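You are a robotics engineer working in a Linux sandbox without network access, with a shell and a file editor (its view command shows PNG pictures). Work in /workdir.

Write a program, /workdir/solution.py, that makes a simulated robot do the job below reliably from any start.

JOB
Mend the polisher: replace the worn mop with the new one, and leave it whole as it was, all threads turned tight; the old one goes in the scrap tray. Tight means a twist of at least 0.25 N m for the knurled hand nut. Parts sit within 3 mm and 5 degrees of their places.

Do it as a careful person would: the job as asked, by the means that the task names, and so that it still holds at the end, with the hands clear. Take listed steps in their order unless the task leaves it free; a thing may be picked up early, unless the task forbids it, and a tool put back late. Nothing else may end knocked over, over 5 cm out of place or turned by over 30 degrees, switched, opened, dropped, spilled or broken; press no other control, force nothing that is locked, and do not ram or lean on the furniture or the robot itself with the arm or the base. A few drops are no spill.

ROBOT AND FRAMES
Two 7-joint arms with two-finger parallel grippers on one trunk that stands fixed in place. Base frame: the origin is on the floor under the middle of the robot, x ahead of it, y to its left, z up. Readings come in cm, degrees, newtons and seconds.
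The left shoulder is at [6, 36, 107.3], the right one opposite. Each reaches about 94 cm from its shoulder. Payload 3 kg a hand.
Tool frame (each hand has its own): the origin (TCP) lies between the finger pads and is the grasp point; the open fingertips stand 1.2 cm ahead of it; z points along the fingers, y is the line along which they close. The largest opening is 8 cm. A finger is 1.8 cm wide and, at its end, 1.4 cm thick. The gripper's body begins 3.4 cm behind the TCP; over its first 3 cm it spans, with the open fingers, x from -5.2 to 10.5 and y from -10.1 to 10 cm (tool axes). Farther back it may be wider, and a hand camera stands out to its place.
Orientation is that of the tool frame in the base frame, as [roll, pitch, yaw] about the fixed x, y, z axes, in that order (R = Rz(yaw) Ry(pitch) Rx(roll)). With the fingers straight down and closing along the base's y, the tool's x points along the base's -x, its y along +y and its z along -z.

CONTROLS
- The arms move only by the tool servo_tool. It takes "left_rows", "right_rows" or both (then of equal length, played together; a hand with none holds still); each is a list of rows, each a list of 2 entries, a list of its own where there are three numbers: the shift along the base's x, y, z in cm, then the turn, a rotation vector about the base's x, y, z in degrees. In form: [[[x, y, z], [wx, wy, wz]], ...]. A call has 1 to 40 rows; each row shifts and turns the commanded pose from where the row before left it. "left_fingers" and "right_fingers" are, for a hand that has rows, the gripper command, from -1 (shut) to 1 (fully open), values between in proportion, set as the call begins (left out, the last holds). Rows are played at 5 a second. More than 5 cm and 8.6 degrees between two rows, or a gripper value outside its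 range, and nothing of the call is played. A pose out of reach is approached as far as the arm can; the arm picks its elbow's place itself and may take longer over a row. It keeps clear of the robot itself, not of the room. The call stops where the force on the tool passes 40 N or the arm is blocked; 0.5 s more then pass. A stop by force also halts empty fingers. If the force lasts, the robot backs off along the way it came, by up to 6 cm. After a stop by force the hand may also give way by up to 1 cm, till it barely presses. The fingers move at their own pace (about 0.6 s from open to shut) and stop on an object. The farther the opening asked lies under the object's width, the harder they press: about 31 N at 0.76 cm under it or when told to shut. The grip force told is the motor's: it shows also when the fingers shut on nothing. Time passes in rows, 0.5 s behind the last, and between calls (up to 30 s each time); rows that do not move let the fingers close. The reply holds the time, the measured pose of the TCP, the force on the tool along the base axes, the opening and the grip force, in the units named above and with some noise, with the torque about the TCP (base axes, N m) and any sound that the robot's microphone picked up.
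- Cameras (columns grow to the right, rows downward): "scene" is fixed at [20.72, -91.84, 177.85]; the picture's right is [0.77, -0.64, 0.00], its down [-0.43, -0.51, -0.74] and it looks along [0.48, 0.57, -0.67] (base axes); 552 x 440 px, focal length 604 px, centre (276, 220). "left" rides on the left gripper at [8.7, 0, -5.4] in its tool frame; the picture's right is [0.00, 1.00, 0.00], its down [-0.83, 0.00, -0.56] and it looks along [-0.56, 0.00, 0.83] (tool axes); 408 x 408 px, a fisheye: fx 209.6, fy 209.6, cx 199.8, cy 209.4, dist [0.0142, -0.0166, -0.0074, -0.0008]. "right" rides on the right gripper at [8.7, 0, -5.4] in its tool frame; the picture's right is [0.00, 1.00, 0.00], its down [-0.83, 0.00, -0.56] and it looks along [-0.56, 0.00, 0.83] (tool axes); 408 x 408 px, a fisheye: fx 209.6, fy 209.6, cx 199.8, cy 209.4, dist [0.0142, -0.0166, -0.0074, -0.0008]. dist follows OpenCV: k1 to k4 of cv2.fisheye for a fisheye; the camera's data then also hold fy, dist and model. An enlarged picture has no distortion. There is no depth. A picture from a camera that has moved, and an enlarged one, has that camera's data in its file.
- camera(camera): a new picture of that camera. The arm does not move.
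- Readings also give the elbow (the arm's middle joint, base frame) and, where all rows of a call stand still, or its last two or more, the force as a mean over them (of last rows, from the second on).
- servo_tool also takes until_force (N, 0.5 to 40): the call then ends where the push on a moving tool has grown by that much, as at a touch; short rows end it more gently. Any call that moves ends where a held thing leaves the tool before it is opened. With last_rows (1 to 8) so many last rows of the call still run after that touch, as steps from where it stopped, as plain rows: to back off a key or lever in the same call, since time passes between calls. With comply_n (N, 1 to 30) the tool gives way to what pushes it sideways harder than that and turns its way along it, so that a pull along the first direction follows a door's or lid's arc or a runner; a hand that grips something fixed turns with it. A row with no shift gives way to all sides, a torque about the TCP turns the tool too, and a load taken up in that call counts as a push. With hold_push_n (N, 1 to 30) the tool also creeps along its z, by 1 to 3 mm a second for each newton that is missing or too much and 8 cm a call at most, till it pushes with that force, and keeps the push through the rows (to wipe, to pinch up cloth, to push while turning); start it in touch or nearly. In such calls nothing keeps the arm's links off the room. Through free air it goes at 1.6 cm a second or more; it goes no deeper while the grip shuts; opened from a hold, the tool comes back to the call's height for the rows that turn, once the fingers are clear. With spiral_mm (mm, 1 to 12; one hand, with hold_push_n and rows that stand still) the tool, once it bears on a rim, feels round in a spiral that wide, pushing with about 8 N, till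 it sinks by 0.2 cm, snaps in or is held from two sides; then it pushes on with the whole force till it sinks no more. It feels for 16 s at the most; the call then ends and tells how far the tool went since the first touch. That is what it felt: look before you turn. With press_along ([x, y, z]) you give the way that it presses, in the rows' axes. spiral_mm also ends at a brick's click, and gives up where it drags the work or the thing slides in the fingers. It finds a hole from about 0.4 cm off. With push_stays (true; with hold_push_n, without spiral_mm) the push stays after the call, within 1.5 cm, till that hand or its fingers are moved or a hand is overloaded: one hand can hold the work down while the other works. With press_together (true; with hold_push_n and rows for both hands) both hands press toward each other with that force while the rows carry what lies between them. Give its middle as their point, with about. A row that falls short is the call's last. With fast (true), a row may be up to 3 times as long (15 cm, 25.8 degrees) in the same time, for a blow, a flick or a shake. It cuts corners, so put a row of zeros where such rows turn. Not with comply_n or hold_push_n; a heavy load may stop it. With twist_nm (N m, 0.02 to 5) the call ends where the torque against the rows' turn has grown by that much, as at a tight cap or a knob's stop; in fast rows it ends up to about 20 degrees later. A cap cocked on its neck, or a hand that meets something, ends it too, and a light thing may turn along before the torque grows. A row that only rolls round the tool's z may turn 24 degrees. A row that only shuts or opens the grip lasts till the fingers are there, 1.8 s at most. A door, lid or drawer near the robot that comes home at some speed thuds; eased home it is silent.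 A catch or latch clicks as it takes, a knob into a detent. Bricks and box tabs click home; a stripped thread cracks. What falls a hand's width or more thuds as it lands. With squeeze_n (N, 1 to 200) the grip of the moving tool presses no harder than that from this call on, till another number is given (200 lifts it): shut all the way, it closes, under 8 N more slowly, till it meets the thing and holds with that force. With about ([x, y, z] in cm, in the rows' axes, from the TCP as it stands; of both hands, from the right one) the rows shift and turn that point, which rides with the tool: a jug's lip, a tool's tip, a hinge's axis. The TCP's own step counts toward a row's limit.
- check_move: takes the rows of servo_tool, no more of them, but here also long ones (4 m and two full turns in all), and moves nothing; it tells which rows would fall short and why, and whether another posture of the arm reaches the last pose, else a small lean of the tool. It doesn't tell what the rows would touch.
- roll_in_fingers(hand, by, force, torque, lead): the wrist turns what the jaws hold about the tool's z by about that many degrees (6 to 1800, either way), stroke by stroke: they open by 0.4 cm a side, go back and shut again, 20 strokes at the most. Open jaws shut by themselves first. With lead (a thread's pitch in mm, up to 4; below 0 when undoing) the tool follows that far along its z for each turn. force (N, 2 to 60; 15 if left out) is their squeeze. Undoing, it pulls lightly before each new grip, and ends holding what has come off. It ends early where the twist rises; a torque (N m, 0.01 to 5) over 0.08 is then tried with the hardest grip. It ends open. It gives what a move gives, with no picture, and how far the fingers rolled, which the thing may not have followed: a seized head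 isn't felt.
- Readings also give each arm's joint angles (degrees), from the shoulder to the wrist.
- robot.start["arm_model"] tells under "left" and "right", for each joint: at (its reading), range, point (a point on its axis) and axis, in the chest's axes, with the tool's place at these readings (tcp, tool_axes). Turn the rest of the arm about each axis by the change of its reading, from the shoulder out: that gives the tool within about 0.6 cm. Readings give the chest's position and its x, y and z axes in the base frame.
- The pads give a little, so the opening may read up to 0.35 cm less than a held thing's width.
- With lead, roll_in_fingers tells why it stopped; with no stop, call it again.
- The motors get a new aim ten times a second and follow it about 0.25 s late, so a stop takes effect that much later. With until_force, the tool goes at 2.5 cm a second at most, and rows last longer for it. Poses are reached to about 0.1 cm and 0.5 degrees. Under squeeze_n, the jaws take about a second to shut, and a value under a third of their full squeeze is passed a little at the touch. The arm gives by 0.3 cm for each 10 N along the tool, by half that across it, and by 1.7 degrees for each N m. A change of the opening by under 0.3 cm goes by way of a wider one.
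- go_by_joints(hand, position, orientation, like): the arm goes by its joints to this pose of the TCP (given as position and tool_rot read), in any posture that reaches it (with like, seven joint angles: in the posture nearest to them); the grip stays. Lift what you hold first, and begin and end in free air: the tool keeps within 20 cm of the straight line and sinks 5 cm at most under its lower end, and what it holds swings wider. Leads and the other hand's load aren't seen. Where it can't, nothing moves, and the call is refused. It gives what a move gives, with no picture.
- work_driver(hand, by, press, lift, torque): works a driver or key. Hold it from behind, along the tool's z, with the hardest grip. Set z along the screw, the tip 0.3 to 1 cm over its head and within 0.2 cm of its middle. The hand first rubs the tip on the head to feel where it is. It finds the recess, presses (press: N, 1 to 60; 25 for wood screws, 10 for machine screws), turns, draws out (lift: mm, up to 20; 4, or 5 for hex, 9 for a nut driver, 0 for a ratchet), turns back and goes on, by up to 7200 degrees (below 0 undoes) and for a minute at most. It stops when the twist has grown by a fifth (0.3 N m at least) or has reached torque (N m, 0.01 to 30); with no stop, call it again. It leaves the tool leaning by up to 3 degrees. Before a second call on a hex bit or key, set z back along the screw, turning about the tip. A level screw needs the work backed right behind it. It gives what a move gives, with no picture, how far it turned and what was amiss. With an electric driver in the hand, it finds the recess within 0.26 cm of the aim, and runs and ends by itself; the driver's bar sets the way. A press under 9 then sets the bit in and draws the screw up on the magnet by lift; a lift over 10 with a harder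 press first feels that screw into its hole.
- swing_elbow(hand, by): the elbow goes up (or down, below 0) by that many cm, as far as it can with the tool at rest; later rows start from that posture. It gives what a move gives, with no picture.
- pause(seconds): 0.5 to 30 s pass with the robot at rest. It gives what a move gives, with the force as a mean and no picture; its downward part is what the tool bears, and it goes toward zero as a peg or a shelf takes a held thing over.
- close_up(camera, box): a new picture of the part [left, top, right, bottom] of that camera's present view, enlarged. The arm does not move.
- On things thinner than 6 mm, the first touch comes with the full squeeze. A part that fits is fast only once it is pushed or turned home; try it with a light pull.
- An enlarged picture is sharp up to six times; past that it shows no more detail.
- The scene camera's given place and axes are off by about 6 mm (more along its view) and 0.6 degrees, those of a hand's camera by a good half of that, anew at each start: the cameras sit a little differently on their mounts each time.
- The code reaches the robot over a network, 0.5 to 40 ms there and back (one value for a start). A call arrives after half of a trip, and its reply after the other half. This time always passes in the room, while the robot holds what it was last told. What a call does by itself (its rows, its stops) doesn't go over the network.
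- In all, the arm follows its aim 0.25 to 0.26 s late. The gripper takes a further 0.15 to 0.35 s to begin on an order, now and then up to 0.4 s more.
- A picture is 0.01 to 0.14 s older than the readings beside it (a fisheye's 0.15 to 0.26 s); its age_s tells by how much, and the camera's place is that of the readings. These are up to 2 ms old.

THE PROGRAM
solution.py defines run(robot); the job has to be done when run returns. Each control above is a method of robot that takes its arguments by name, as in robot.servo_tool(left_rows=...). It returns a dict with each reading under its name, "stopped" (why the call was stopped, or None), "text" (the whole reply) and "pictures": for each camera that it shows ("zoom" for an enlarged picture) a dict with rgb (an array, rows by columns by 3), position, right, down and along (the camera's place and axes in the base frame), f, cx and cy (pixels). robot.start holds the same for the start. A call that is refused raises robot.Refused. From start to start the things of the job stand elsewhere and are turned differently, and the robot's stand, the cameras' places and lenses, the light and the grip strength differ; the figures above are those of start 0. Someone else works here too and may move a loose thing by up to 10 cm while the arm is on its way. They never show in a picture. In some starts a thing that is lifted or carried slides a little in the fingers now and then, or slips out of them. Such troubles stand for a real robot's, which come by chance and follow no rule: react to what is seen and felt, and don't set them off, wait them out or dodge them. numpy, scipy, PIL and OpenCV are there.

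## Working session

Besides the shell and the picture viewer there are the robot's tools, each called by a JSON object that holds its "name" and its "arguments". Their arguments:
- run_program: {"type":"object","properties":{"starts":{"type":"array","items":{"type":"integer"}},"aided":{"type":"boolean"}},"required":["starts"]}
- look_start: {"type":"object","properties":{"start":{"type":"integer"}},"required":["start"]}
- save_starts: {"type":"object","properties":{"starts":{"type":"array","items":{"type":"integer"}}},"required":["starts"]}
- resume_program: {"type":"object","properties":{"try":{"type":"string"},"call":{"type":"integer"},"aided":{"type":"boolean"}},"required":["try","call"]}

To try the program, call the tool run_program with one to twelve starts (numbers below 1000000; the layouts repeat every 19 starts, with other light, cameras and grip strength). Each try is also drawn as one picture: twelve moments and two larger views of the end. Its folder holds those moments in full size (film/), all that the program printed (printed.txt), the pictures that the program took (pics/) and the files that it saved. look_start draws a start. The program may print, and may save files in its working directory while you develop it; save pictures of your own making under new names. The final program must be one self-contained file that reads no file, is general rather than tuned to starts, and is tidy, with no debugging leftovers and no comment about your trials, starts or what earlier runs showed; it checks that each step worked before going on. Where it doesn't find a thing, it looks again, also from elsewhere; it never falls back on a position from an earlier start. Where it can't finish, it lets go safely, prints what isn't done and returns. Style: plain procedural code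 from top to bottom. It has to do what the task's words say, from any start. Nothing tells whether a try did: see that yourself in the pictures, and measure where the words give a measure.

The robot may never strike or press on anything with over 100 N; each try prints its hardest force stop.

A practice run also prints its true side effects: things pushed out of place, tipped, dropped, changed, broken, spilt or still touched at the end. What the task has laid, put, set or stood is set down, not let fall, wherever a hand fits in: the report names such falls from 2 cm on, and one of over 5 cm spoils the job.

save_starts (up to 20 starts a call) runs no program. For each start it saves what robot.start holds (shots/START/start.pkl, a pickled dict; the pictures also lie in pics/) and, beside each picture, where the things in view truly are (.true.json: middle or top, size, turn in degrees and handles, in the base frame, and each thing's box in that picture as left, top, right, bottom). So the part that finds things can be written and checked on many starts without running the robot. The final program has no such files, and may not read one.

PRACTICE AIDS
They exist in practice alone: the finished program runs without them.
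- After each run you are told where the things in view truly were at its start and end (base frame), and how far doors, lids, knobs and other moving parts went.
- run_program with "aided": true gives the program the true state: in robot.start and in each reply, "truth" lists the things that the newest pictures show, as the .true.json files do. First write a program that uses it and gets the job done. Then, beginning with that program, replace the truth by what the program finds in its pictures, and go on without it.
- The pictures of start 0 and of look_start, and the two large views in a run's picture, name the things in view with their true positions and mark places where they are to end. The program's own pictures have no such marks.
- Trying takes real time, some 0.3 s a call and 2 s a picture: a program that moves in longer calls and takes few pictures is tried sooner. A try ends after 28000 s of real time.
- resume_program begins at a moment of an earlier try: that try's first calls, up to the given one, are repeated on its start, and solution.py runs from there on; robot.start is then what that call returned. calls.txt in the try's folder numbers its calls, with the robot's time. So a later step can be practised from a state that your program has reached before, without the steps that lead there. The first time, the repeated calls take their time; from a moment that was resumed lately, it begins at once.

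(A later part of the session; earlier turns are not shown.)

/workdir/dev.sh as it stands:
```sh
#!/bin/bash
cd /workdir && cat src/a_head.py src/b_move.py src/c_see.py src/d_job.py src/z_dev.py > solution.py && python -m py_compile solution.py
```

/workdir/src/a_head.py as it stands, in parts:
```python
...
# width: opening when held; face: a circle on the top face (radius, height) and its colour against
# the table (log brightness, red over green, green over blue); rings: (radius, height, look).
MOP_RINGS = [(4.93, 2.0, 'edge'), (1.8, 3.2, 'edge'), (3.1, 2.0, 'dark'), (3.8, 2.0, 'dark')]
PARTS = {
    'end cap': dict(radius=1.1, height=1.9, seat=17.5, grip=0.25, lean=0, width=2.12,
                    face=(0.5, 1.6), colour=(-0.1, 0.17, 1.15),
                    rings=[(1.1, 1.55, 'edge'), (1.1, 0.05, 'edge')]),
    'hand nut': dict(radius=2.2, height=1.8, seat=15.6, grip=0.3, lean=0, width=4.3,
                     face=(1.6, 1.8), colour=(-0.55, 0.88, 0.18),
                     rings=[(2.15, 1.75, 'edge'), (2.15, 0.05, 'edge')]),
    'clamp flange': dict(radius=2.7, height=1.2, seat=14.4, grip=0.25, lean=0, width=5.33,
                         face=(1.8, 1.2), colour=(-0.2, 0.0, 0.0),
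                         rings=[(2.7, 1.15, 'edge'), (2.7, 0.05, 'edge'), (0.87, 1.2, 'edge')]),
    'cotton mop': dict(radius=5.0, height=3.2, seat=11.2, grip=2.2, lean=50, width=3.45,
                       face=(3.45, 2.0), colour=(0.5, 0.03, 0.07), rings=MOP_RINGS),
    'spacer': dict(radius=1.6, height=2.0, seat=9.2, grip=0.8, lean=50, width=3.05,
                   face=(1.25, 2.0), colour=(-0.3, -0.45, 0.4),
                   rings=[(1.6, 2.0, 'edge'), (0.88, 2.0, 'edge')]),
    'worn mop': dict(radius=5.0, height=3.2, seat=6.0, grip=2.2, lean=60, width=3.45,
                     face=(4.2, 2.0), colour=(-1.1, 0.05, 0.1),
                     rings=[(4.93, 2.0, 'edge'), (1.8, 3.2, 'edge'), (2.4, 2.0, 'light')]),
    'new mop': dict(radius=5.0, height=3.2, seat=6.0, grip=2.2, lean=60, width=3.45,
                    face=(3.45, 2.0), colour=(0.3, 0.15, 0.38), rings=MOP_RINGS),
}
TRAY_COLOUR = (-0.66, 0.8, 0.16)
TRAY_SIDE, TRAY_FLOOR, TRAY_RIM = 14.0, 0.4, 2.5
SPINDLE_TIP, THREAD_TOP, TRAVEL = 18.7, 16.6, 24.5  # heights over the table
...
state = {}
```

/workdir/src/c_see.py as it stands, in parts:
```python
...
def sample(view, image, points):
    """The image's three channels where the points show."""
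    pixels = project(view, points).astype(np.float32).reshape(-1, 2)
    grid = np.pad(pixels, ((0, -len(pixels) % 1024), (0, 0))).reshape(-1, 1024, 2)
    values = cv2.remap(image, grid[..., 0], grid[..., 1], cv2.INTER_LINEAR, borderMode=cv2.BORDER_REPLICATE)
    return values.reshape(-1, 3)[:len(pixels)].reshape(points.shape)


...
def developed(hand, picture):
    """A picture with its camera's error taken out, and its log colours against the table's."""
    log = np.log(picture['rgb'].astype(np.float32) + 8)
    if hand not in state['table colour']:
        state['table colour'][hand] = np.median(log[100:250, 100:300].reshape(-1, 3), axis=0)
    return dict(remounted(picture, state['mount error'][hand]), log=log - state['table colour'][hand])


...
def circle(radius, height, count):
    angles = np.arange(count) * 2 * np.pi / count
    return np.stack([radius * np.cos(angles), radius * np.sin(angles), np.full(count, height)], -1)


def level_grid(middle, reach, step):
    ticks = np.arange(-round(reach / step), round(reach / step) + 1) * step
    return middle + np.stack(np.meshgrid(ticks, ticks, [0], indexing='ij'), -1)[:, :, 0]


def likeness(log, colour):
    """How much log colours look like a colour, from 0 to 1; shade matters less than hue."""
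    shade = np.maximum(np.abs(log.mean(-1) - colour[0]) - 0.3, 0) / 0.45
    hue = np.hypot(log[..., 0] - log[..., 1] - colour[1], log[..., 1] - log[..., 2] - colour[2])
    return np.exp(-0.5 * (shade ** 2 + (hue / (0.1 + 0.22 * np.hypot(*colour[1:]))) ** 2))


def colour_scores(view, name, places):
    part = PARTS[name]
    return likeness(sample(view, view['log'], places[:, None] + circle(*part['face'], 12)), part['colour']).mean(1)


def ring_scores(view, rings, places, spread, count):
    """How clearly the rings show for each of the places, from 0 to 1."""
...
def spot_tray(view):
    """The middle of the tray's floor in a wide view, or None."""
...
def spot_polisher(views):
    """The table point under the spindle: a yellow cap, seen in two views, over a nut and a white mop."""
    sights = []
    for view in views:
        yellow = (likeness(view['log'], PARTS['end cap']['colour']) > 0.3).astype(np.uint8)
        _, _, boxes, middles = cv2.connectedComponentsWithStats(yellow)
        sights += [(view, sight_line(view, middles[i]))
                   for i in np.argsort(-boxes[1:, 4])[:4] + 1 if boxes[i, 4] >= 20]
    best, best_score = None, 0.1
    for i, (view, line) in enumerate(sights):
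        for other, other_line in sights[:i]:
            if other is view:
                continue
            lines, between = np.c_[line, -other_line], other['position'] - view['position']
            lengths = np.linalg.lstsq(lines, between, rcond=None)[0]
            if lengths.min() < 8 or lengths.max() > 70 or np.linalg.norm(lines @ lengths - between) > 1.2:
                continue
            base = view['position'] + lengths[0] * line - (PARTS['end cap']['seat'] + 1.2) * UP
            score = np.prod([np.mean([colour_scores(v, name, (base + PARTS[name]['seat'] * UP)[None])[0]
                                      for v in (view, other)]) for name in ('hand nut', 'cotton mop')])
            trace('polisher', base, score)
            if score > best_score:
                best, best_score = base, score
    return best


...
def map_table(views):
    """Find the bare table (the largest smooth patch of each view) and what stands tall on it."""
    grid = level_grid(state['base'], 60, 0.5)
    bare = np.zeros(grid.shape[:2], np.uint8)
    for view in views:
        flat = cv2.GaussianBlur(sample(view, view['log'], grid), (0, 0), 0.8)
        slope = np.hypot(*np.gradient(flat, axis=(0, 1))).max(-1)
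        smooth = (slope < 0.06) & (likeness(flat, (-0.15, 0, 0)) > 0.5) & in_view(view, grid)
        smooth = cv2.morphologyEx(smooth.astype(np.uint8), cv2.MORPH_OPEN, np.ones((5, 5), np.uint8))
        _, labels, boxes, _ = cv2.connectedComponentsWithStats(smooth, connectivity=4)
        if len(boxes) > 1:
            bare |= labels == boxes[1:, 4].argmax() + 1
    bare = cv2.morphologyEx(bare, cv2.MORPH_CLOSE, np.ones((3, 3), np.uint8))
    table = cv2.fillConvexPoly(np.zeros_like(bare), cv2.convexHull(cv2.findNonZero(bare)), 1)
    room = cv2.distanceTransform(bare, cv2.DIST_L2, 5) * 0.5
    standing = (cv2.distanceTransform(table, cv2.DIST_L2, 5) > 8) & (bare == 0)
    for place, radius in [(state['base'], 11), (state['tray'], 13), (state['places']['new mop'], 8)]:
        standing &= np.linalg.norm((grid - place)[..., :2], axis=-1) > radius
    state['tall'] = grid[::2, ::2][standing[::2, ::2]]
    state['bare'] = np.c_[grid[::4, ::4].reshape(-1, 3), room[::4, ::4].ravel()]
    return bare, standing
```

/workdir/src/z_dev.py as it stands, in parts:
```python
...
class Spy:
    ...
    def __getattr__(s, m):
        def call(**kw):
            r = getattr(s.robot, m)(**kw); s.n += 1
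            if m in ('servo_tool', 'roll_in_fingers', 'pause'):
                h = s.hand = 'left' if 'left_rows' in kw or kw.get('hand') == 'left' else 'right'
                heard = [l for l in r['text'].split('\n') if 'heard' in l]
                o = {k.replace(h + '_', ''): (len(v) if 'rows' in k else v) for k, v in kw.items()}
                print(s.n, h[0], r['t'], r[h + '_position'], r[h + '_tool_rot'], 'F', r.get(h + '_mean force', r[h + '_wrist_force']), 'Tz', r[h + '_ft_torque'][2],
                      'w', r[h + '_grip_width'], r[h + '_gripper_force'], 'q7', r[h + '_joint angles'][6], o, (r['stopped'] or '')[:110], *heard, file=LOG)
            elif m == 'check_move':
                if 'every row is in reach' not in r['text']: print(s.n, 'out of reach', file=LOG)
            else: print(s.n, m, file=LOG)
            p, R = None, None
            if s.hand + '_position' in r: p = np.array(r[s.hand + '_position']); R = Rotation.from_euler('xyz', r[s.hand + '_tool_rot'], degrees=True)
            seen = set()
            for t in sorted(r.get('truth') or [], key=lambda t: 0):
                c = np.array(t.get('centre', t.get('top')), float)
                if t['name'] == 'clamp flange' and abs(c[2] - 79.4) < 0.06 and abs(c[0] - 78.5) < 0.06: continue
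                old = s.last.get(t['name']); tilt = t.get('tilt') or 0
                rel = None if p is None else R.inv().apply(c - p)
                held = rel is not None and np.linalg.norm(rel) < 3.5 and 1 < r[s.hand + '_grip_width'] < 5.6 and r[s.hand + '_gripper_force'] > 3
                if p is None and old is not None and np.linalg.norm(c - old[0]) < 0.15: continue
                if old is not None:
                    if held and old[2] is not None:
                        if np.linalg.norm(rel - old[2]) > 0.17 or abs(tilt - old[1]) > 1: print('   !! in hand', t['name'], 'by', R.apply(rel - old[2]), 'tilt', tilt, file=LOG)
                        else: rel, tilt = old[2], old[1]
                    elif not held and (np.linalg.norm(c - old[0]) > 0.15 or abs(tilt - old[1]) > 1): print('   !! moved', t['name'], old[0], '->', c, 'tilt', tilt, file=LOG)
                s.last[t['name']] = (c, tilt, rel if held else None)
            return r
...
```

View /workdir/runs/015_start0/film.png

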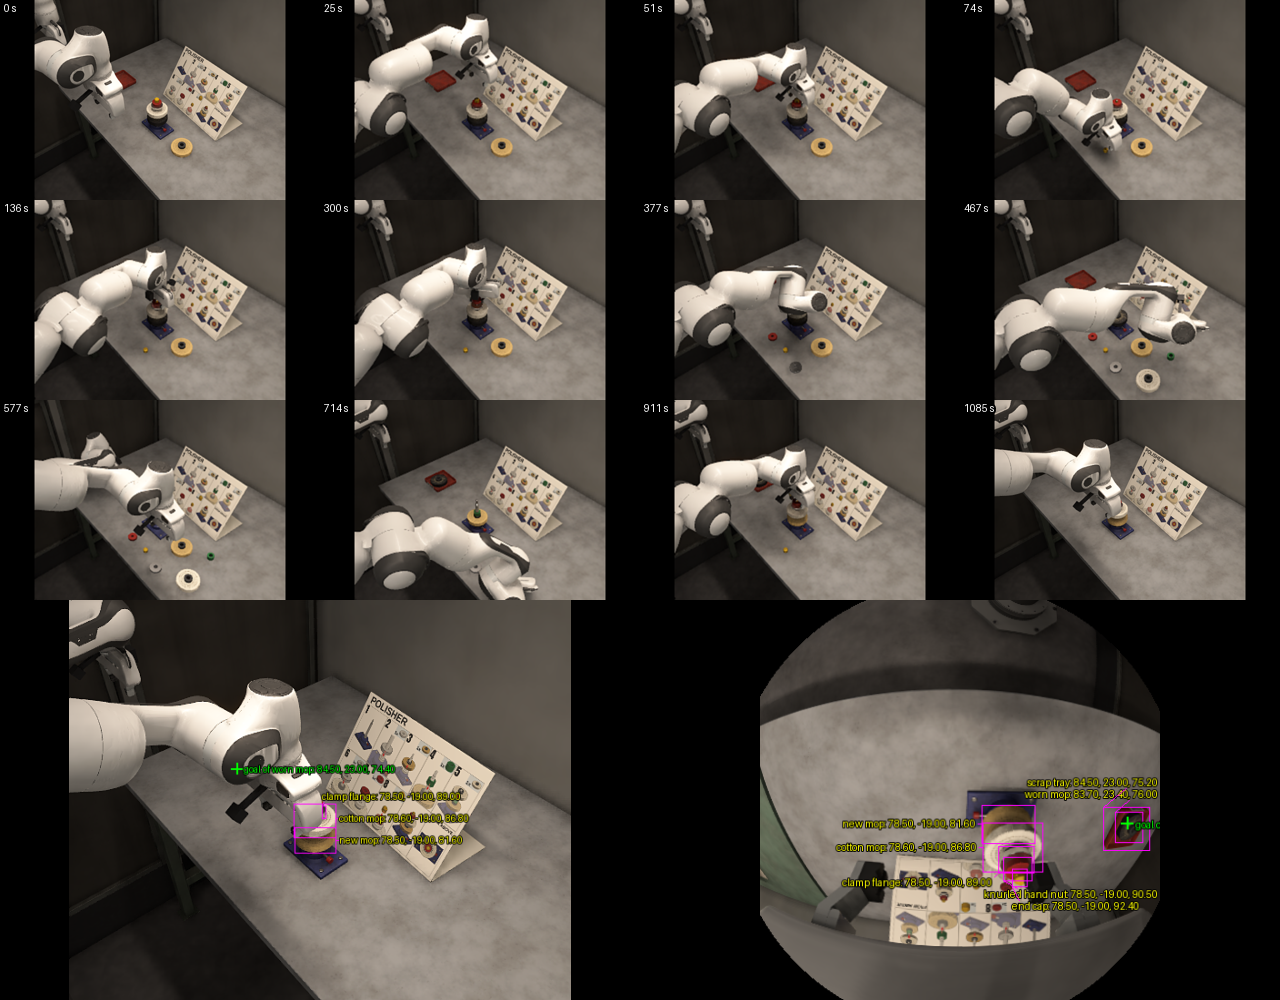

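```bash
cd /workdir && sed -i "s/                if t\['name'\] == 'clamp flange' and/                if t['name'] == 'scrap tray' and 'centre' in t: continue\n&/" src/z_dev.py && grep -v 'moved scrap tray' runs/015_start0/log.txt > /tmp/l.txt; grep -E '^#|!!|heard|reach|twist|come off' /tmp/l.txt | sed 's/{[^}]*}//' | cut -c1-150 | tail -n +22 | grep -v '^# calibrate ' | grep -v 'moved knurled' | head -90; echo; tail -42 /tmp/l.txt | sed 's/stopped in row/STOP/; s/(right hand): the force on the tool changed.*//' | cut -c1-190
```

```text
82 r 300.4 [78.43, -19.08, 92.82] [-179.9, -0.2, 40.0] F [0.4, 0.3, -0.8] Tz 0.03 w 4.33 18.3 q7 -193.3  it has come off its thread and is still held
# measure hand nut [ 78.41 -19.02  94.  ] [0.06 0.01 0.  ] 0.5 0.12
# turn hand nut [ 64.61 -16.94  74.06] [180.   0. 180.] 1.9
# measure hand nut [ 64.62 -17.    78.06] [-0.05 -0.06  0.  ] 0.45 0.07
# set down hand nut True [0.07 0.07 0.09]
# turn clamp flange [ 78.61 -18.94  88.46] [180.   0. 180.] 2.0
# measure clamp flange [ 78.7  -18.92  93.96] [ 0.01 -0.03  0.  ] 0.56 0.53
# turn clamp flange [ 62.61 -36.94  74.06] [180.   0. 180.] 2.0
# measure clamp flange [ 62.67 -36.89  78.1 ] [-0.01  0.    0.  ] 0.58 0.83
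# set down clamp flange True [-0.14 -0.07 -0.  ]
# turn cotton mop [ 78.61 -18.94  85.26] [180.   -50.    73.22] 2.0
# measure cotton mop [ 78.55 -18.99  93.96] [ 0.03 -0.03  0.  ] 0.57 0.67
# turn cotton mop [ 68.61 -50.94  74.06] [180.   -50.    46.58] 2.0
# measure cotton mop [ 68.61 -50.86  78.08] [-0.02  0.04  0.  ] 0.54 0.69
# set down cotton mop True [ 0.01 -0.07  0.03]
# turn spacer [ 78.61 -18.94  83.26] [180.   -50.    73.22] 2.0
   !! moved spacer [ 78.5 -19.   84.2] -> [ 78.5 -19.   94.8] tilt 0
# measure spacer [ 78.53 -19.01  93.93] [-0.   -0.09  0.  ] 0.71 0.52
# turn spacer [ 84.61 -48.94  74.06] [180.   -50.    40.65] 2.0
# measure spacer [ 84.72 -49.01  78.08] [ 0.1  -0.08  0.  ] 0.67 0.72
# set down spacer True [0.13 0.01 0.03]
# turn worn mop [ 78.61 -18.94  80.06] [180.   -60.    73.22] 2.0
# measure worn mop [ 78.6  -19.02  93.95] [ 0.01 -0.06  0.  ] 0.55 0.51
# turn worn mop [72.61  3.06 74.06] [180.   -60.    80.38] 2.0
# measure worn mop [72.72  3.09 78.08] [ 0.07 -0.05  0.  ] 0.56 0.55
# set down worn mop True [ 0.08 -0.11 -0.02]
# tray [83.65 23.45 74.46]
# calibrated [ 0.15 -0.01  0.04 -0.   -0.   -0.   72.53  2.84 73.72] [0.47 1.42 0.77 0.73 2.14 0.45]
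# tray [83.51 23.52 74.46]
# turn worn mop [72.7   2.95 74.06] [180.    20.   153.64] 2.0
# measure worn mop [72.42  3.01 74.06] [-0.28  0.06  0.  ] 0.37 0.77
# measure worn mop [72.34  2.84 76.11] [-0.08 -0.07  0.  ] 0.3 0.58
# turn worn mop [83.51 23.52 74.46] [180.    20.   170.85] 2.0
# measure worn mop [83.31 23.69 78.46] [-0.22  0.21  0.  ] 0.26 0.52
# set down worn mop True [-0.1  -0.09  0.02]
# measure worn mop [83.48 23.47 74.46] [-0.03 -0.05  0.  ] 0.39 0.79
# in tray [83.48 23.47 74.46] [83.51 23.52 74.46]
# turn new mop [ 78.01 -36.64  74.06] [180.   -60.    39.49] 2.0
# measure new mop [ 78.4  -36.74  74.06] [ 0.39 -0.1   0.  ] 0.64 0.87
# measure new mop [ 78.39 -36.73  76.11] [ 0.   -0.03  0.  ] 0.45 0.5
# turn new mop [ 78.61 -18.94  80.06] [180.   -60.    73.22] 2.0
# measure new mop [ 78.74 -18.98  93.75] [ 0.07 -0.05  0.  ] 0.49 0.43
# seated new mop [0.01 0.07 0.01]
# measure new mop [ 78.63 -18.92  80.06] [0.02 0.02 0.  ] 0.65 0.77
# turn spacer [ 84.74 -48.94  74.06] [180.   -50.    40.67] 2.0
# measure spacer [ 84.78 -48.91  74.06] [0.04 0.03 0.  ] 0.66 0.94
# measure spacer [ 84.76 -49.09  75.99] [ 0.06 -0.12  0.  ] 0.66 0.71
# turn spacer [ 78.61 -18.94  83.26] [180.   -50.    73.22] 2.0
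# measure spacer [ 78.88 -19.05  93.72] [ 0.15 -0.11  0.  ] 0.73 0.5
# seated spacer [ 0.04 -0.07 -0.  ]
# measure spacer [ 78.54 -19.08  82.62] [-0.07 -0.13 -0.64] 0.63 0.48
# turn cotton mop [ 68.62 -51.01  74.06] [180.   -50.    46.52] 2.0
# measure cotton mop [ 68.64 -50.98  74.06] [0.02 0.03 0.  ] 0.71 0.98
# measure cotton mop [ 68.66 -51.02  76.1 ] [ 0.05 -0.05  0.  ] 0.54 0.64
# turn cotton mop [ 78.61 -18.94  85.26] [180.   -50.    73.22] 2.0
# measure cotton mop [ 78.68 -19.02  93.77] [ 0.1  -0.09  0.  ] 0.57 0.69
# seated cotton mop [ 0.06 -0.05 -0.01]
# measure cotton mop [ 78.68 -18.96  85.26] [ 0.07 -0.02  0.  ] 0.69 0.85
# turn clamp flange [ 62.48 -37.01  74.06] [180.   0. 180.] 2.0
# measure clamp flange [ 62.55 -37.09  74.06] [ 0.07 -0.08  0.  ] 0.47 0.63
# measure clamp flange [ 62.6  -36.98  76.05] [0.04 0.02 0.  ] 0.56 0.81
# turn clamp flange [ 78.61 -18.94  88.46] [180.   0. 180.] 2.0
# measure clamp flange [ 78.7  -18.95  93.79] [0.03 0.01 0.  ] 0.56 0.6
   !! in hand cotton mop by [-0.04 -0.02  0.35] tilt 0
# seated clamp flange [ 0.04 -0.11 -0.02]
# measure clamp flange [ 78.72 -18.91  88.42] [ 0.11  0.03 -0.04] 0.57 0.37
# turn hand nut [ 64.69 -16.87  74.06] [180.   0. 180.] 1.9
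# measure hand nut [ 64.73 -16.91  74.06] [ 0.04 -0.04  0.  ] 0.53 0.48
# measure hand nut [ 64.99 -17.01  75.91] [ 0.22 -0.09  0.  ] 0.46 0.06
# turn hand nut [ 78.61 -18.94  89.66] [180.   0. 180.] 2.0
# measure hand nut [ 78.8  -19.    93.82] [ 0.22 -0.08  0.  ] 0.51 0.07
# seated hand nut [-0.05  0.01  0.02]
425 r 1021.5 [78.62, -18.94, 91.09] [180.0, -0.2, -156.2] F [-0.14, 0.14, -0.08] Tz 0.01 w 6.64 0.0 q7 -8.3  the twist at the wrist rose to the torque
# nut [ 0.02 -0.02 -0.06]
430 r 1036.2 [78.68, -19.02, 91.06] [180.0, 0.2, 173.2] F [0.6, -0.1, 0.3] Tz 0.15 w 4.2 28.8 q7 20.2  stopped in row 30 (right hand): the torque grew
# measure hand nut [ 77.58 -18.85  90.74] [-1.04  0.09  1.08] 0.55 0.63
# turn end cap [ 64.82 -26.93  74.06] [180.   0. 180.] 2.0
# measure end cap [ 64.75 -26.97  74.06] [-0.07 -0.04  0.  ] 0.56 0.17
# measure end cap [ 64.82 -26.91  75.99] [0.1  0.04 0.  ] 0.58 0.1
# turn end cap [ 78.61 -18.94  91.56] [180.   0. 180.] 2.0
# measure end cap [ 78.72 -18.8   93.71] [0.09 0.04 0.  ] 0.59 0.05
454 r 1070.5 [78.58, -19.0, 92.96] [179.9, 0.4, 179.9] F [-4.7, -5.4, 13.4] Tz -0.03 w 2.12 30.9 q7 14.0   heard: snap
   !! in hand knurled hand nut by [-0.02  0.14  0.79] tilt 0
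# seated end cap [-0.   -0.05 -0.02]
# measure end cap [ 78.67 -18.91  91.48] [ 0.06  0.03 -0.08] 0.57 0.26

430 r 1036.2 [78.68, -19.02, 91.06] [180.0, 0.2, 173.2] F [0.6, -0.1, 0.3] Tz 0.15 w 4.2 28.8 q7 20.2 {'rows': 30, 'twist_nm': 0.4} STOP 30 (right hand): the torque grew by the amount asked;
431 r 1037.2 [78.68, -19.02, 91.06] [180.0, 0.2, 173.2] F [0.22, -0.2, 0.5] Tz -0.09 w 4.2 28.7 q7 20.3 {'rows': 2} 
432 r 1038.9 [78.68, -19.02, 91.07] [180.0, 0.2, 173.2] F [-0.08, -0.18, 0.03] Tz 0.02 w 7.98 0.1 q7 20.3 {'rows': 4, 'fingers': 1.0} 
433 r 1042.7 [78.68, -19.02, 98.59] [180.0, 0.2, 173.2] F [-0.2, 0.6, 0.6] Tz 0.0 w 7.98 0.2 q7 20.2 {'rows': 9, 'until_force': 10} 
434 close_up
# measure hand nut [ 77.58 -18.85  90.74] [-1.04  0.09  1.08] 0.55 0.63
# turn end cap [ 64.82 -26.93  74.06] [180.   0. 180.] 2.0
436 r 1044.5 [64.77, -26.94, 98.56] [179.8, 0.0, 180.0] F [-0.1, -0.1, 0.8] Tz 0.01 w 7.98 0.1 q7 8.7 {'rows': 5} 
437 r 1046.3 [64.83, -27.02, 82.43] [-179.8, 0.1, -179.9] F [-0.3, -0.9, -0.5] Tz -0.01 w 7.98 0.0 q7 9.2 {'rows': 6} 
438 r 1047.2 [64.85, -26.86, 82.53] [179.9, -0.2, -179.9] F [0.1, 0.3, 0.5] Tz -0.02 w 7.98 0.0 q7 8.9 {'rows': 2} 
439 close_up
# measure end cap [ 64.75 -26.97  74.06] [-0.07 -0.04  0.  ] 0.56 0.17
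440 r 1049.9 [64.75, -27.0, 78.07] [-179.8, 0.0, -180.0] F [-0.4, 0.8, 0.0] Tz -0.03 w 7.98 0.1 q7 9.3 {'rows': 6, 'until_force': 8} 
441 r 1050.8 [64.8, -26.97, 77.97] [179.8, 0.3, -179.9] F [0.1, -0.2, -0.3] Tz 0.01 w 7.98 0.0 q7 8.9 {'rows': 2, 'until_force': 8} 
442 r 1053.0 [64.75, -26.92, 75.65] [-179.8, 0.0, 180.0] F [0.2, -0.2, -0.5] Tz 0.03 w 7.98 0.2 q7 9.4 {'rows': 8, 'until_force': 6} 
443 r 1053.9 [64.74, -26.97, 75.46] [179.9, -0.4, 180.0] F [0.8, 0.3, 0.3] Tz 0.01 w 7.98 0.0 q7 9.0 {'rows': 2, 'until_force': 6} 
444 r 1056.7 [64.74, -26.97, 75.48] [179.9, -0.4, 180.0] F [-0.01, 0.06, 0.3] Tz -0.01 w 2.12 31.2 q7 8.9 {'rows': 7, 'fingers': -1.0} 
445 r 1057.8 [64.71, -26.95, 77.41] [179.9, -0.4, 180.0] F [0.2, -0.6, 0.5] Tz -0.03 w 2.12 31.5 q7 8.9 {'rows': 3} 
446 close_up
# measure end cap [ 64.82 -26.91  75.99] [0.1  0.04 0.  ] 0.58 0.1
# turn end cap [ 78.61 -18.94  91.56] [180.   0. 180.] 2.0
448 r 1060.9 [64.78, -26.89, 98.53] [179.9, -0.4, 180.0] F [0.4, 0.1, 0.2] Tz -0.01 w 2.12 30.4 q7 8.8 {'rows': 12} 
449 r 1063.2 [78.58, -19.11, 98.4] [179.8, 0.2, 180.0] F [0.0, 0.0, 0.1] Tz -0.01 w 2.12 31.0 q7 13.7 {'rows': 9} 
450 r 1064.6 [78.59, -19.01, 95.41] [-179.8, -0.1, -180.0] F [-0.6, -0.4, -0.5] Tz -0.01 w 2.12 31.3 q7 14.0 {'rows': 3} 
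451 r 1065.5 [78.61, -18.84, 95.13] [179.8, 0.2, -180.0] F [-0.1, 0.2, -0.2] Tz 0.01 w 2.12 30.9 q7 14.0 {'rows': 2} 
452 close_up
# measure end cap [ 78.72 -18.8   93.71] [0.09 0.04 0.  ] 0.59 0.05
453 r 1067.7 [78.57, -18.86, 93.75] [179.9, 0.2, -180.0] F [-0.01, -0.79, 0.78] Tz -0.04 w 2.12 30.8 q7 14.0 {'rows': 8, 'until_force': 14} 
454 r 1070.5 [78.58, -19.0, 92.96] [179.9, 0.4, 179.9] F [-4.7, -5.4, 13.4] Tz -0.03 w 2.12 30.9 q7 14.0 {'rows': 11, 'until_force': 20}  heard: snap
   !! in hand knurled hand nut by [-0.02  0.14  0.79] tilt 0
# seated end cap [-0.   -0.05 -0.02]
455 r 1071.4 [78.58, -19.0, 92.96] [179.8, 0.4, 179.9] F [-5.32, -5.17, 14.09] Tz -0.05 w 2.12 30.9 q7 14.0 {'rows': 2} 
456 r 1074.0 [78.59, -19.0, 92.96] [179.8, 0.4, 179.9] F [-1.5, -4.5, 5.3] Tz -0.03 w 2.12 31.1 q7 14.0 {'rows': 10, 'until_force': 4} 
457 r 1074.9 [78.59, -19.0, 92.96] [179.8, 0.4, 179.9] F [-2.02, -3.35, 5.04] Tz -0.01 w 2.12 30.9 q7 14.0 {'rows': 2} 
458 r 1077.1 [78.59, -19.01, 92.97] [179.9, 0.4, -180.0] F [0.08, -0.15, 0.07] Tz 0.01 w 8.01 0.1 q7 13.9 {'rows': 4, 'fingers': 1.0} 
459 r 1080.1 [78.6, -18.86, 98.25] [179.9, 0.4, -180.0] F [0.9, 0.3, 0.0] Tz -0.01 w 8.01 0.1 q7 13.9 {'rows': 7, 'until_force': 10} 
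460 close_up
# measure end cap [ 78.67 -18.91  91.48] [ 0.06  0.03 -0.08] 0.57 0.26
461 r 1081.3 [78.47, -19.05, 104.54] [179.9, 0.4, -180.0] F [-0.4, 0.2, -0.3] Tz -0.02 w 8.01 0.1 q7 13.7 {'rows': 3} 
462 r 1083.2 [62.68, -28.68, 104.4] [-180.0, -0.2, 179.6] F [0.4, -0.4, -0.1] Tz -0.01 w 8.01 0.0 q7 7.7 {'rows': 6} 
463 r 1084.2 [62.6, -28.96, 104.68] [-180.0, -0.2, -179.9] F [0.8, 0.0, 1.3] Tz 0.03 w 8.01 0.1 q7 6.9 {'rows': 2} 
464 r 1085.1 [62.68, -28.88, 104.58] [-180.0, -0.2, -179.9] F [-0.3, 0.0, -0.2] Tz -0.01 w 8.01 0.0 q7 7.0 {'rows': 2} 
```

```bash
cd /workdir && cat > lib.py <<'E'
import pickle,json,glob,re,time
from PIL import Image
exec(''.join(open('/workdir/src/'+f).read() for f in ['a_head.py','b_move.py','c_see.py','d_job.py']))
np.set_printoptions(precision=2,suppress=True,linewidth=190)
def trace(*a): pass
def load_state(run):
    state.clear(); state.update(pickle.load(open(run+'/state.pkl','rb')))
def load_pic(run,n,hand='right'):
    f=glob.glob(f'{run}/pics/{n:03d}_*.png'); f=[x for x in f if n or hand in x][0]
    d=json.load(open(f[:-3]+'json')); d['rgb']=np.array(Image.open(f).convert('RGB'))
    for k in ('position','right','down','along'): d[k]=np.array(d[k])
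    return developed(hand,d)
def measures(run):
    n=0; hand='right'
    for l in open(run+'/log.txt'):
        m=re.match(r'(\d+) (\S+)',l)
        if m:
            n=int(m[1])
            if m[2] in 'lr': hand={'l':'left','r':'right'}[m[2]]
        m=re.match(r'# measure (.*?) \[(.*?)\] \[(.*?)\] (\S+) (\S+)',l)
        if m: yield n,hand,m[1],np.array(m[2].split(),float),np.array(m[3].split(),float),float(m[4]),float(m[5])
E
python - <<'E'
exec(open('lib.py').read())
run='runs/015_start0'; load_state(run)
for n,hand,name,p,d,s,c in measures(run):
    v=load_pic(run,n,hand); L=sample(v,v['log'],p+circle(*PARTS[name]['face'],24)); m=np.median(L,0)
    print(n,name,p[2].round(),np.array([m.mean(),m[0]-m[1],m[1]-m[2]]),(np.exp(m+state['table colour'][hand])-8).round(),c)
ims=[]
for f in sorted(glob.glob(run+'/pics/*_left.png'))[1:]:
    n=int(f.split('/')[-1][:3]); v=load_pic(run,n,'left'); g=level_grid(np.array([84.5,23,76.5]),12,0.06)
    im=sample(v,v['rgb'],g).copy(); red=(likeness(sample(v,v['log'],g),TRAY_COLOUR)>0.2).astype(np.uint8)
    cv2.drawContours(im,cv2.findContours(red,cv2.RETR_LIST,cv2.CHAIN_APPROX_NONE)[0],-1,(0,255,0),1); cv2.rectangle(im,(83,83),(317,317),(0,0,255),1)
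    ims.append(im[::-1,::-1]); print(n,v['position'])
Image.fromarray(np.hstack(ims)).save('/tmp/m.png'); print(state['mount error'])
E
```

```text
Traceback (most recent call last):
  File "<stdin>", line 4, in <module>
  File "<string>", line 9, in load_pic
IndexError: list index out of range
```

View /tmp/m.png

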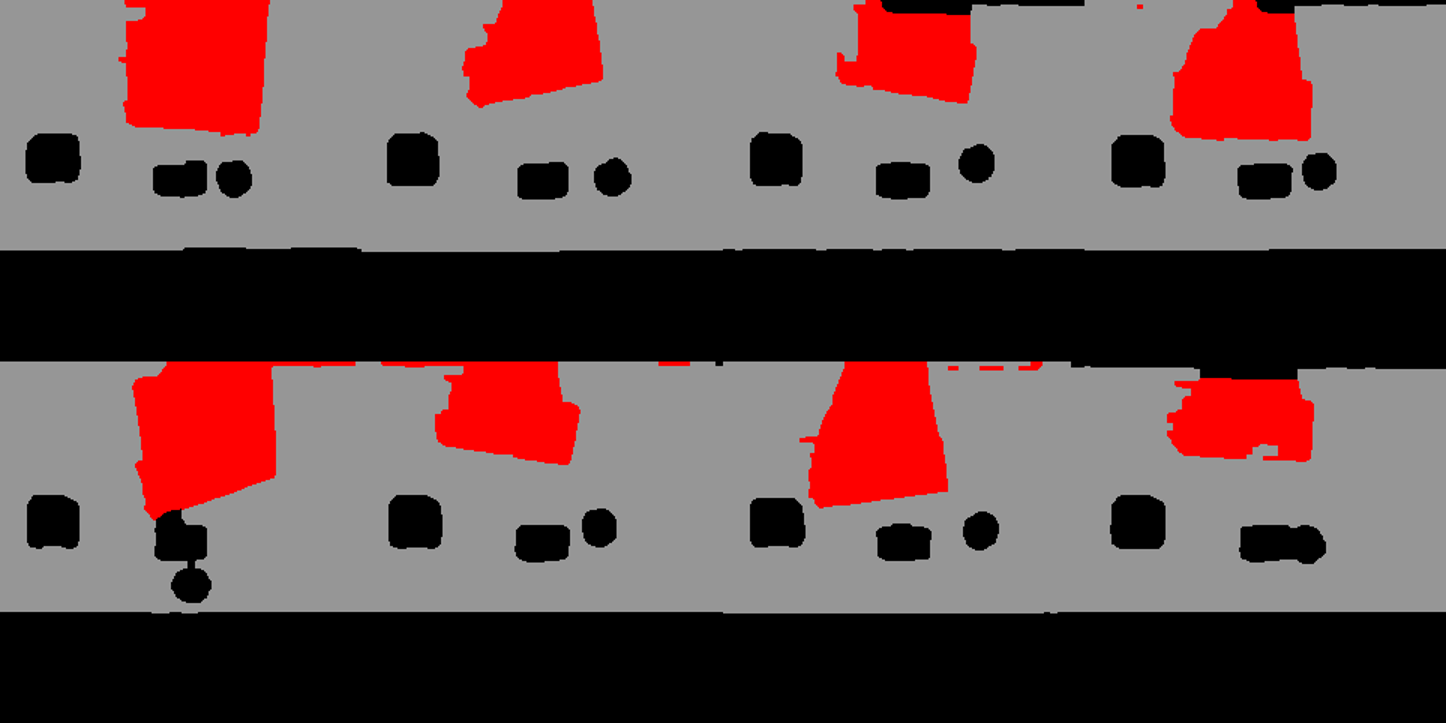

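```bash
cd /workdir && ls runs/015_start0/pics | grep png | tr '\n' ' ' | cut -c1-700; echo; grep -nE 'close_up|camera' /tmp/l.txt | cut -d: -f2 | tr '\n' ' ' | cut -c1-500; echo; sed -n 30,46p runs/015_start0/calls.txt | tr '\n' ';'
```

```text
000_left.png 000_right.png 000_scene.png 002_left.png 004_right.png 007_right.png 009_right.png 013_zoom.png 016_zoom.png 020_zoom.png 024_zoom.png 027_zoom.png 031_zoom.png 035_zoom.png 050_zoom.png 057_zoom.png 107_zoom.png 114_zoom.png 134_zoom.png 141_zoom.png 163_zoom.png 170_zoom.png 195_zoom.png 201_zoom.png 228_zoom.png 234_zoom.png 245_left.png 249_zoom.png 252_zoom.png 255_zoom.png 258_zoom.png 262_zoom.png 265_zoom.png 267_left.png 272_zoom.png 279_zoom.png 286_zoom.png 291_zoom.png 300_zoom.png 308_zoom.png 314_zoom.png 330_zoom.png 335_zoom.png 342_zoom.png 348_zoom.png 362_zoom.png 367_zoom.png 375_zoom.png 381_zoom.png 393_zoom.png 399_zoom.png 406_zoom.png 412_zoom.png 420_zo

2 camera 4 camera 6 camera 8 camera 11 close_up 14 close_up 17 close_up 20 close_up 23 close_up 26 close_up 29 close_up 41 close_up 47 close_up 87 close_up 93 close_up 112 close_up 118 close_up 139 close_up 145 close_up 168 close_up 174 close_up 199 close_up 205 close_up 215 camera 219 close_up 222 close_up 225 close_up 228 close_up 231 close_up 234 close_up 236 camera 241 close_up 248 close_up 254 close_up 259 close_up 268 close_up 275 close_up 281 close_up 296 close_up 301 close_up 308 close_u

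30 41.1 s check_move;31 44.0 s servo_tool;32 45.0 s servo_tool;33 46.0 s servo_tool;34 47.9 s servo_tool;35 48.9 s servo_tool;36 51.0 s servo_tool;37 52.0 s servo_tool;38 54.5 s servo_tool;39 56.7 s servo_tool;40 58.4 s servo_tool;41 58.5 s close_up;42 58.6 s check_move;43 59.7 s servo_tool;44 62.3 s servo_tool;45 65.0 s servo_tool;46 66.0 s servo_tool;
```

```bash
cd /workdir && python - <<'E'
s=open('lib.py').read()
s=s.replace("""    f=glob.glob(f'{run}/pics/{n:03d}_*.png'); f=[x for x in f if n or hand in x][0]
""","""    f=pic_file(run,n)
""").replace("def load_pic(","""def pic_calls(run): return [int(l.split()[0]) for l in open(run+'/log.txt') if re.match(r'\\d+ (camera|close_up)',l)]
def pic_file(run,n):
    fs=sorted(glob.glob(run+'/pics/*.png'),key=lambda f:int(f.split('/')[-1].split('_')[0]))[3:]
    return fs[pic_calls(run).index(n)]
def load_pic(""")
open('lib.py','w').write(s)
E
python - <<'E'
exec(open('lib.py').read())
run='runs/015_start0'; load_state(run)
for n,hand,name,p,d,s,c in measures(run):
    v=load_pic(run,n,hand); L=sample(v,v['log'],p+circle(*PARTS[name]['face'],24)); m=np.median(L,0)
    print(n,name,p[2].round(),np.array([m.mean(),m[0]-m[1],m[1]-m[2]]),(np.exp(m+state['table colour'][hand])-8).round(),c)
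ims=[]
for n in (2,215,236):
    v=load_pic(run,n,'left'); g=level_grid(np.array([84.5,23,76.5]),12,0.06)
    im=sample(v,v['rgb'],g).copy(); red=(likeness(sample(v,v['log'],g),TRAY_COLOUR)>0.2).astype(np.uint8)
    cv2.drawContours(im,cv2.findContours(red,cv2.RETR_LIST,cv2.CHAIN_APPROX_NONE)[0],-1,(0,255,0),1); cv2.rectangle(im,(83,83),(317,317),(0,0,255),1)
    ims.append(im[::-1,::-1]); print(n,v['position'])
Image.fromarray(np.hstack(ims)).save('/tmp/m.png'); print(state['mount error'])
E
```

```text
41 end cap 94.0 [-1.52  0.2   0.91] [51. 36.  8.] 0.07
47 end cap 78.0 [-1.34  0.21  0.81] [61. 43. 13.] 0.1
87 hand nut 94.0 [-1.74  0.55  0.08] [37. 16. 12.] 0.12
93 hand nut 78.0 [-1.78  0.64  0.11] [38. 14. 10.] 0.07
112 clamp flange 94.0 [-1.    0.02  0.  ] [57. 50. 45.] 0.53
118 clamp flange 78.0 [-0.63  0.02  0.03] [87. 77. 66.] 0.83
139 cotton mop 94.0 [0.09 0.01 0.03] [186. 168. 147.] 0.67
145 cotton mop 78.0 [0.18 0.01 0.04] [205. 184. 160.] 0.69
168 spacer 94.0 [-0.79 -0.3   0.25] [62. 78. 53.] 0.52
174 spacer 78.0 [-0.59 -0.3   0.26] [78. 98. 66.] 0.72
199 worn mop 94.0 [-0.87  0.04  0.02] [67. 58. 51.] 0.51
205 worn mop 78.0 [-1.12  0.04  0.03] [51. 44. 38.] 0.55
241 worn mop 74.0 [-0.74  0.01  0.01] [46. 40. 36.] 0.77
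248 worn mop 76.0 [-1.59  0.03  0.08] [16. 13. 10.] 0.58
254 worn mop 78.0 [-1.8  -0.    0.05] [11.  9.  7.] 0.52
259 worn mop 74.0 [-0.86  0.02  0.01] [40. 35. 31.] 0.79
268 new mop 74.0 [-0.11  0.15  0.38] [188. 146.  87.] 0.87
275 new mop 76.0 [0.03 0.12 0.26] [205. 164. 112.] 0.5
281 new mop 94.0 [-0.08  0.13  0.25] [183. 144.  99.] 0.43
296 new mop 80.0 [-0.33  0.18  0.39] [153. 115.  68.] 0.77
301 spacer 74.0 [-0.5  -0.42  0.33] [ 81. 116.  72.] 0.94
308 spacer 76.0 [-0.55 -0.29  0.24] [ 82. 101.  70.] 0.71
314 spacer 94.0 [-0.82 -0.31  0.26] [60. 77. 51.] 0.5
327 spacer 83.0 [-0.9  -0.28  0.24] [56. 69. 47.] 0.48
332 cotton mop 74.0 [0.26 0.03 0.05] [226. 200. 170.] 0.98
339 cotton mop 76.0 [0.03 0.01 0.04] [175. 157. 135.] 0.64
345 cotton mop 94.0 [0.21 0.01 0.02] [209. 188. 165.] 0.69
357 cotton mop 85.0 [0.01 0.04 0.06] [176. 154. 130.] 0.85
362 clamp flange 74.0 [-0.98  0.01  0.02] [58. 52. 45.] 0.63
369 clamp flange 76.0 [-0.69  0.03  0.03] [82. 72. 62.] 0.81
375 clamp flange 94.0 [-0.94 -0.    0.01] [60. 55. 48.] 0.6
383 clamp flange 88.0 [-1.1   0.01 -0.  ] [50. 45. 40.] 0.37
388 hand nut 74.0 [-1.42  0.95  0.09] [74. 21. 16.] 0.48
395 hand nut 76.0 [-1.74  0.54  0.08] [37. 16. 12.] 0.06
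401 hand nut 94.0 [-1.76  0.56  0.09] [37. 15. 11.] 0.07
434 hand nut 91.0 [-1.21  0.85  0.1 ] [86. 29. 22.] 0.63
439 end cap 74.0 [-1.2   0.23  1.29] [86. 60.  9.] 0.17
446 end cap 76.0 [-1.35  0.19  0.91] [61. 44. 11.] 0.1
452 end cap 94.0 [-1.56  0.2   0.91] [49. 35.  8.] 0.05
460 end cap 91.0 [-1.12  0.23  1.29] [94. 66. 10.] 0.26
2 [ 53.37  34.2  115.29]
215 [ 61.27  28.2  109.32]
236 [ 61.31  28.32 109.42]
{'left': array([ 0.15, -0.01,  0.04, -0.  , -0.  , -0.  ]), 'right': array([-0.07, -0.06, -0.55,  0.01,  0.  , -0.01])}
```

View /tmp/m.png

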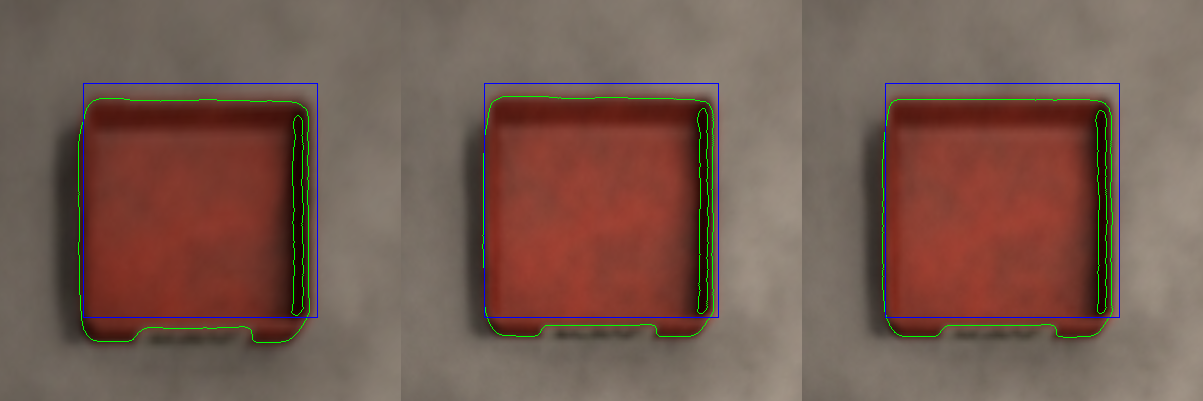

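```bash
cd /workdir && python - <<'E'
s=open('src/a_head.py').read()
for a,b in [("(-0.1, 0.17, 1.15)","(-1.7, 0.4, 0.2, 1.25)"),("(-0.55, 0.88, 0.18)","(-2.0, 0.0, 0.9, 0.15)"),("(-0.2, 0.0, 0.0)","(-1.2, 0.4, 0.0, 0.0)"),
 ("(0.5, 0.03, 0.07)","(0.0, 0.9, 0.03, 0.06)"),("(-0.3, -0.45, 0.4)","(-1.1, 0.2, -0.45, 0.37)"),("(-1.1, 0.05, 0.1)","(-2.3, -0.7, 0.04, 0.04)"),
 ("(0.3, 0.15, 0.38)","(-0.4, 0.7, 0.16, 0.39)"),("TRAY_COLOUR = (-0.66, 0.8, 0.16)","TABLE_COLOUR = (-0.7, 0.3, 0.0, 0.0)\nTRAY_COLOUR = (-1.5, -0.2, 0.85, 0.16)"),
 ("14.0, 0.4, 2.5","13.4, 0.4, 2.1"),("(log brightness, red over green, green over blue)","(in logs: least and most brightness, red over green, green over blue)")]:
    assert a in s,a; s=s.replace(a,b)
open('src/a_head.py','w').write(s)
s=open('src/c_see.py').read()
i=s.index('def likeness'); j=s.index('def colour_scores')
s=s[:i]+'''def likeness(log, colour):
    """How much log colours look like a colour, from 0 to 1. Shadow may darken and dull it."""
    brightness, hue, wanted = log.mean(-1), -np.diff(log, axis=-1), np.array(colour[2:])
    shade = (brightness - np.clip(brightness, *colour[:2])) / 0.25
    strength = np.clip(hue @ wanted / (wanted @ wanted + 1e-6), 0.7, 1.15)
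    tint = np.linalg.norm(hue - strength[..., None] * wanted, axis=-1) / (0.08 + 0.1 * np.linalg.norm(wanted))
    return np.exp(-0.5 * (shade ** 2 + tint ** 2))


'''+s[j:]
s=s.replace("likeness(flat, (-0.15, 0, 0)) > 0.5","likeness(flat, TABLE_COLOUR) > 0.4")
s=s.replace("PARTS['end cap']['colour']) > 0.3)","PARTS['end cap']['colour']) > 0.5)")
open('src/c_see.py','w').write(s)
E
python t1.py | grep -E ' mop .*tray|polisher' | cut -c1-110; python - <<'E'
exec(open('/workdir/lib.py').read())
run='runs/015_start0'; load_state(run)
out=[]
for n,hand,name,p,d,s,c in measures(run):
    v=load_pic(run,n,hand); out.append(round(float(colour_scores(v,name,p[None])[0]),2))
    if n in (199,205,241,259,268,332,301,362,388,439,357):
        for r,z,k in PARTS[name]['rings']:
            rr=np.arange(r-0.3,r+0.31,0.01); sc=[ring_scores(v,[(q,z,k)],p[None],0.07,180)[0] for q in rr]
            print(n,name,(r,z,k),'best',round(rr[np.argmax(sc)],2),round(max(sc),2),end=' | ')
        print()
print(out)
print(spot_tray(load_pic(run,236,'left')))
E
```

```text
    polisher [ 79.26 -19.26  73.78] 0.4382568394112057
0 polisher err [ 0.76 -0.26 -0.22]
  mop [ 0.2 -0.2 -1.6] 0.6169974832578158 tray [-0.28  0.12  0.  ] [86.02 23.31 74.4 ] 0.7509274482727051
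    polisher [ 78.33 -14.46  74.38] 0.445453838686767
4 polisher err [-0.17 -0.46  0.38]
  mop [-0.3 -0.4 -1.6] 0.6816894068935213 tray [ 0.07 -0.16  0.  ] [85.15 27.16 74.4 ] 0.554821252822876
    polisher [ 78.57 -19.01  73.54] 0.4580864445804611
6 polisher err [ 0.07 -0.01 -0.46]
  mop [-0.7  0.8 -1.6] 0.6297994006315244 tray [ 0.42 -0.4   0.  ] [84.79 23.6  74.4 ] 0.4885082244873047
    polisher [ 78.61 -18.99  73.12] 0.4734268469690871
8 polisher err [ 0.11  0.01 -0.88]
  mop [-0.5  0.5 -1.6] 0.6483525298943741 tray [-0.52 -0.01  0.  ] [84.57 22.99 74.4 ] 0.515510082244873
    polisher [ 78.4  -14.19  73.91] 0.4706289456672965
11 polisher err [-0.1  -0.19 -0.09]
  mop [-0.3 -0.2 -1.6] 0.6204744254192875 tray [ 0.09 -0.4   0.  ] [84.63 27.29 74.4 ] 0.4448528289794922
    polisher [ 78.21 -19.38  73.72] 0.47742643114006184
13 polisher err [-0.29 -0.38 -0.28]
  mop [-0.8 -0.3 -1.6] 0.6073780415858955 tray [-0.08 -0.07  0.  ] [84.44 23.2  74.4 ] 0.47109031677246094
    polisher [ 78.02 -19.12  73.2 ] 0.48475188723365026
15 polisher err [-0.48 -0.12 -0.8 ]
  mop [-1.1  0.  -1.6] 0.588866949784016 tray [ 0.47 -0.46  0.  ] [83.43 22.71 74.4 ] 0.44415903091430664
    polisher [ 78.5  -14.39  73.52] 0.44780148280468524
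    polisher [ 78.42 -14.49  73.6 ] 0.4412700938663581
17 polisher err [-0.   -0.39 -0.48]
  mop [-0.6 -0.6 -1.6] 0.6733215714230207 tray [-0.32  0.02  0.  ] [84.51 27.47 74.4 ] 0.4571521282196045
199 worn mop (4.93, 2.0, 'edge') best 4.92 0.56 | 199 worn mop (1.8, 3.2, 'edge') best 1.7 0.76 | 199 worn mop (2.4, 2.0, 'light') best 2.39 0.36 | 
205 worn mop (4.93, 2.0, 'edge') best 4.94 0.57 | 205 worn mop (1.8, 3.2, 'edge') best 1.7 0.77 | 205 worn mop (2.4, 2.0, 'light') best 2.4 0.49 | 
241 worn mop (4.93, 2.0, 'edge') best 4.7 0.59 | 241 worn mop (1.8, 3.2, 'edge') best 1.88 0.51 | 241 worn mop (2.4, 2.0, 'light') best 2.39 0.23 | 
259 worn mop (4.93, 2.0, 'edge') best 4.74 0.48 | 259 worn mop (1.8, 3.2, 'edge') best 1.75 0.47 | 259 worn mop (2.4, 2.0, 'light') best 2.4 0.24 | 
268 new mop (4.93, 2.0, 'edge') best 4.97 0.57 | 268 new mop (1.8, 3.2, 'edge') best 1.82 0.74 | 268 new mop (3.1, 2.0, 'dark') best 3.09 0.64 | 268 new mop (3.8, 2.0, 'dark') best 3.79 0.64 | 
301 spacer (1.6, 2.0, 'edge') best 1.61 0.61 | 301 spacer (0.88, 2.0, 'edge') best 0.91 0.78 | 
332 cotton mop (4.93, 2.0, 'edge') best 4.97 0.71 | 332 cotton mop (1.8, 3.2, 'edge') best 1.8 0.82 | 332 cotton mop (3.1, 2.0, 'dark') best 3.09 0.67 | 332 cotton mop (3.8, 2.0, 'dark') best 3.79 0.67 | 
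357 cotton mop (4.93, 2.0, 'edge') best 4.98 0.56 | 357 cotton mop (1.8, 3.2, 'edge') best 1.81 0.82 | 357 cotton mop (3.1, 2.0, 'dark') best 3.09 0.69 | 357 cotton mop (3.8, 2.0, 'dark') best 3.79 0.69 | 
362 clamp flange (2.7, 1.15, 'edge') best 2.69 0.51 | 362 clamp flange (2.7, 0.05, 'edge') best 2.71 0.3 | 362 clamp flange (0.87, 1.2, 'edge') best 0.9 0.61 | 
388 hand nut (2.15, 1.75, 'edge') best 2.16 0.64 | 388 hand nut (2.15, 0.05, 'edge') best 2.03 0.37 | 
439 end cap (1.1, 1.55, 'edge') best 1.07 0.63 | 439 end cap (1.1, 0.05, 'edge') best 1.07 0.46 | 
[0.96, 0.92, 0.91, 0.9, 0.95, 0.87, 0.69, 0.7, 0.85, 0.98, 0.58, 0.71, 0.81, 0.76, 0.73, 0.83, 0.99, 0.54, 0.46, 0.99, 1.0, 0.98, 0.82, 0.87, 1.0, 0.63, 0.69, 0.91, 0.96, 0.87, 0.96, 0.96, 0.92, 0.74, 0.82, 0.95, 0.94, 0.92, 0.97, 0.92]
[84.21 23.02 74.46]
```

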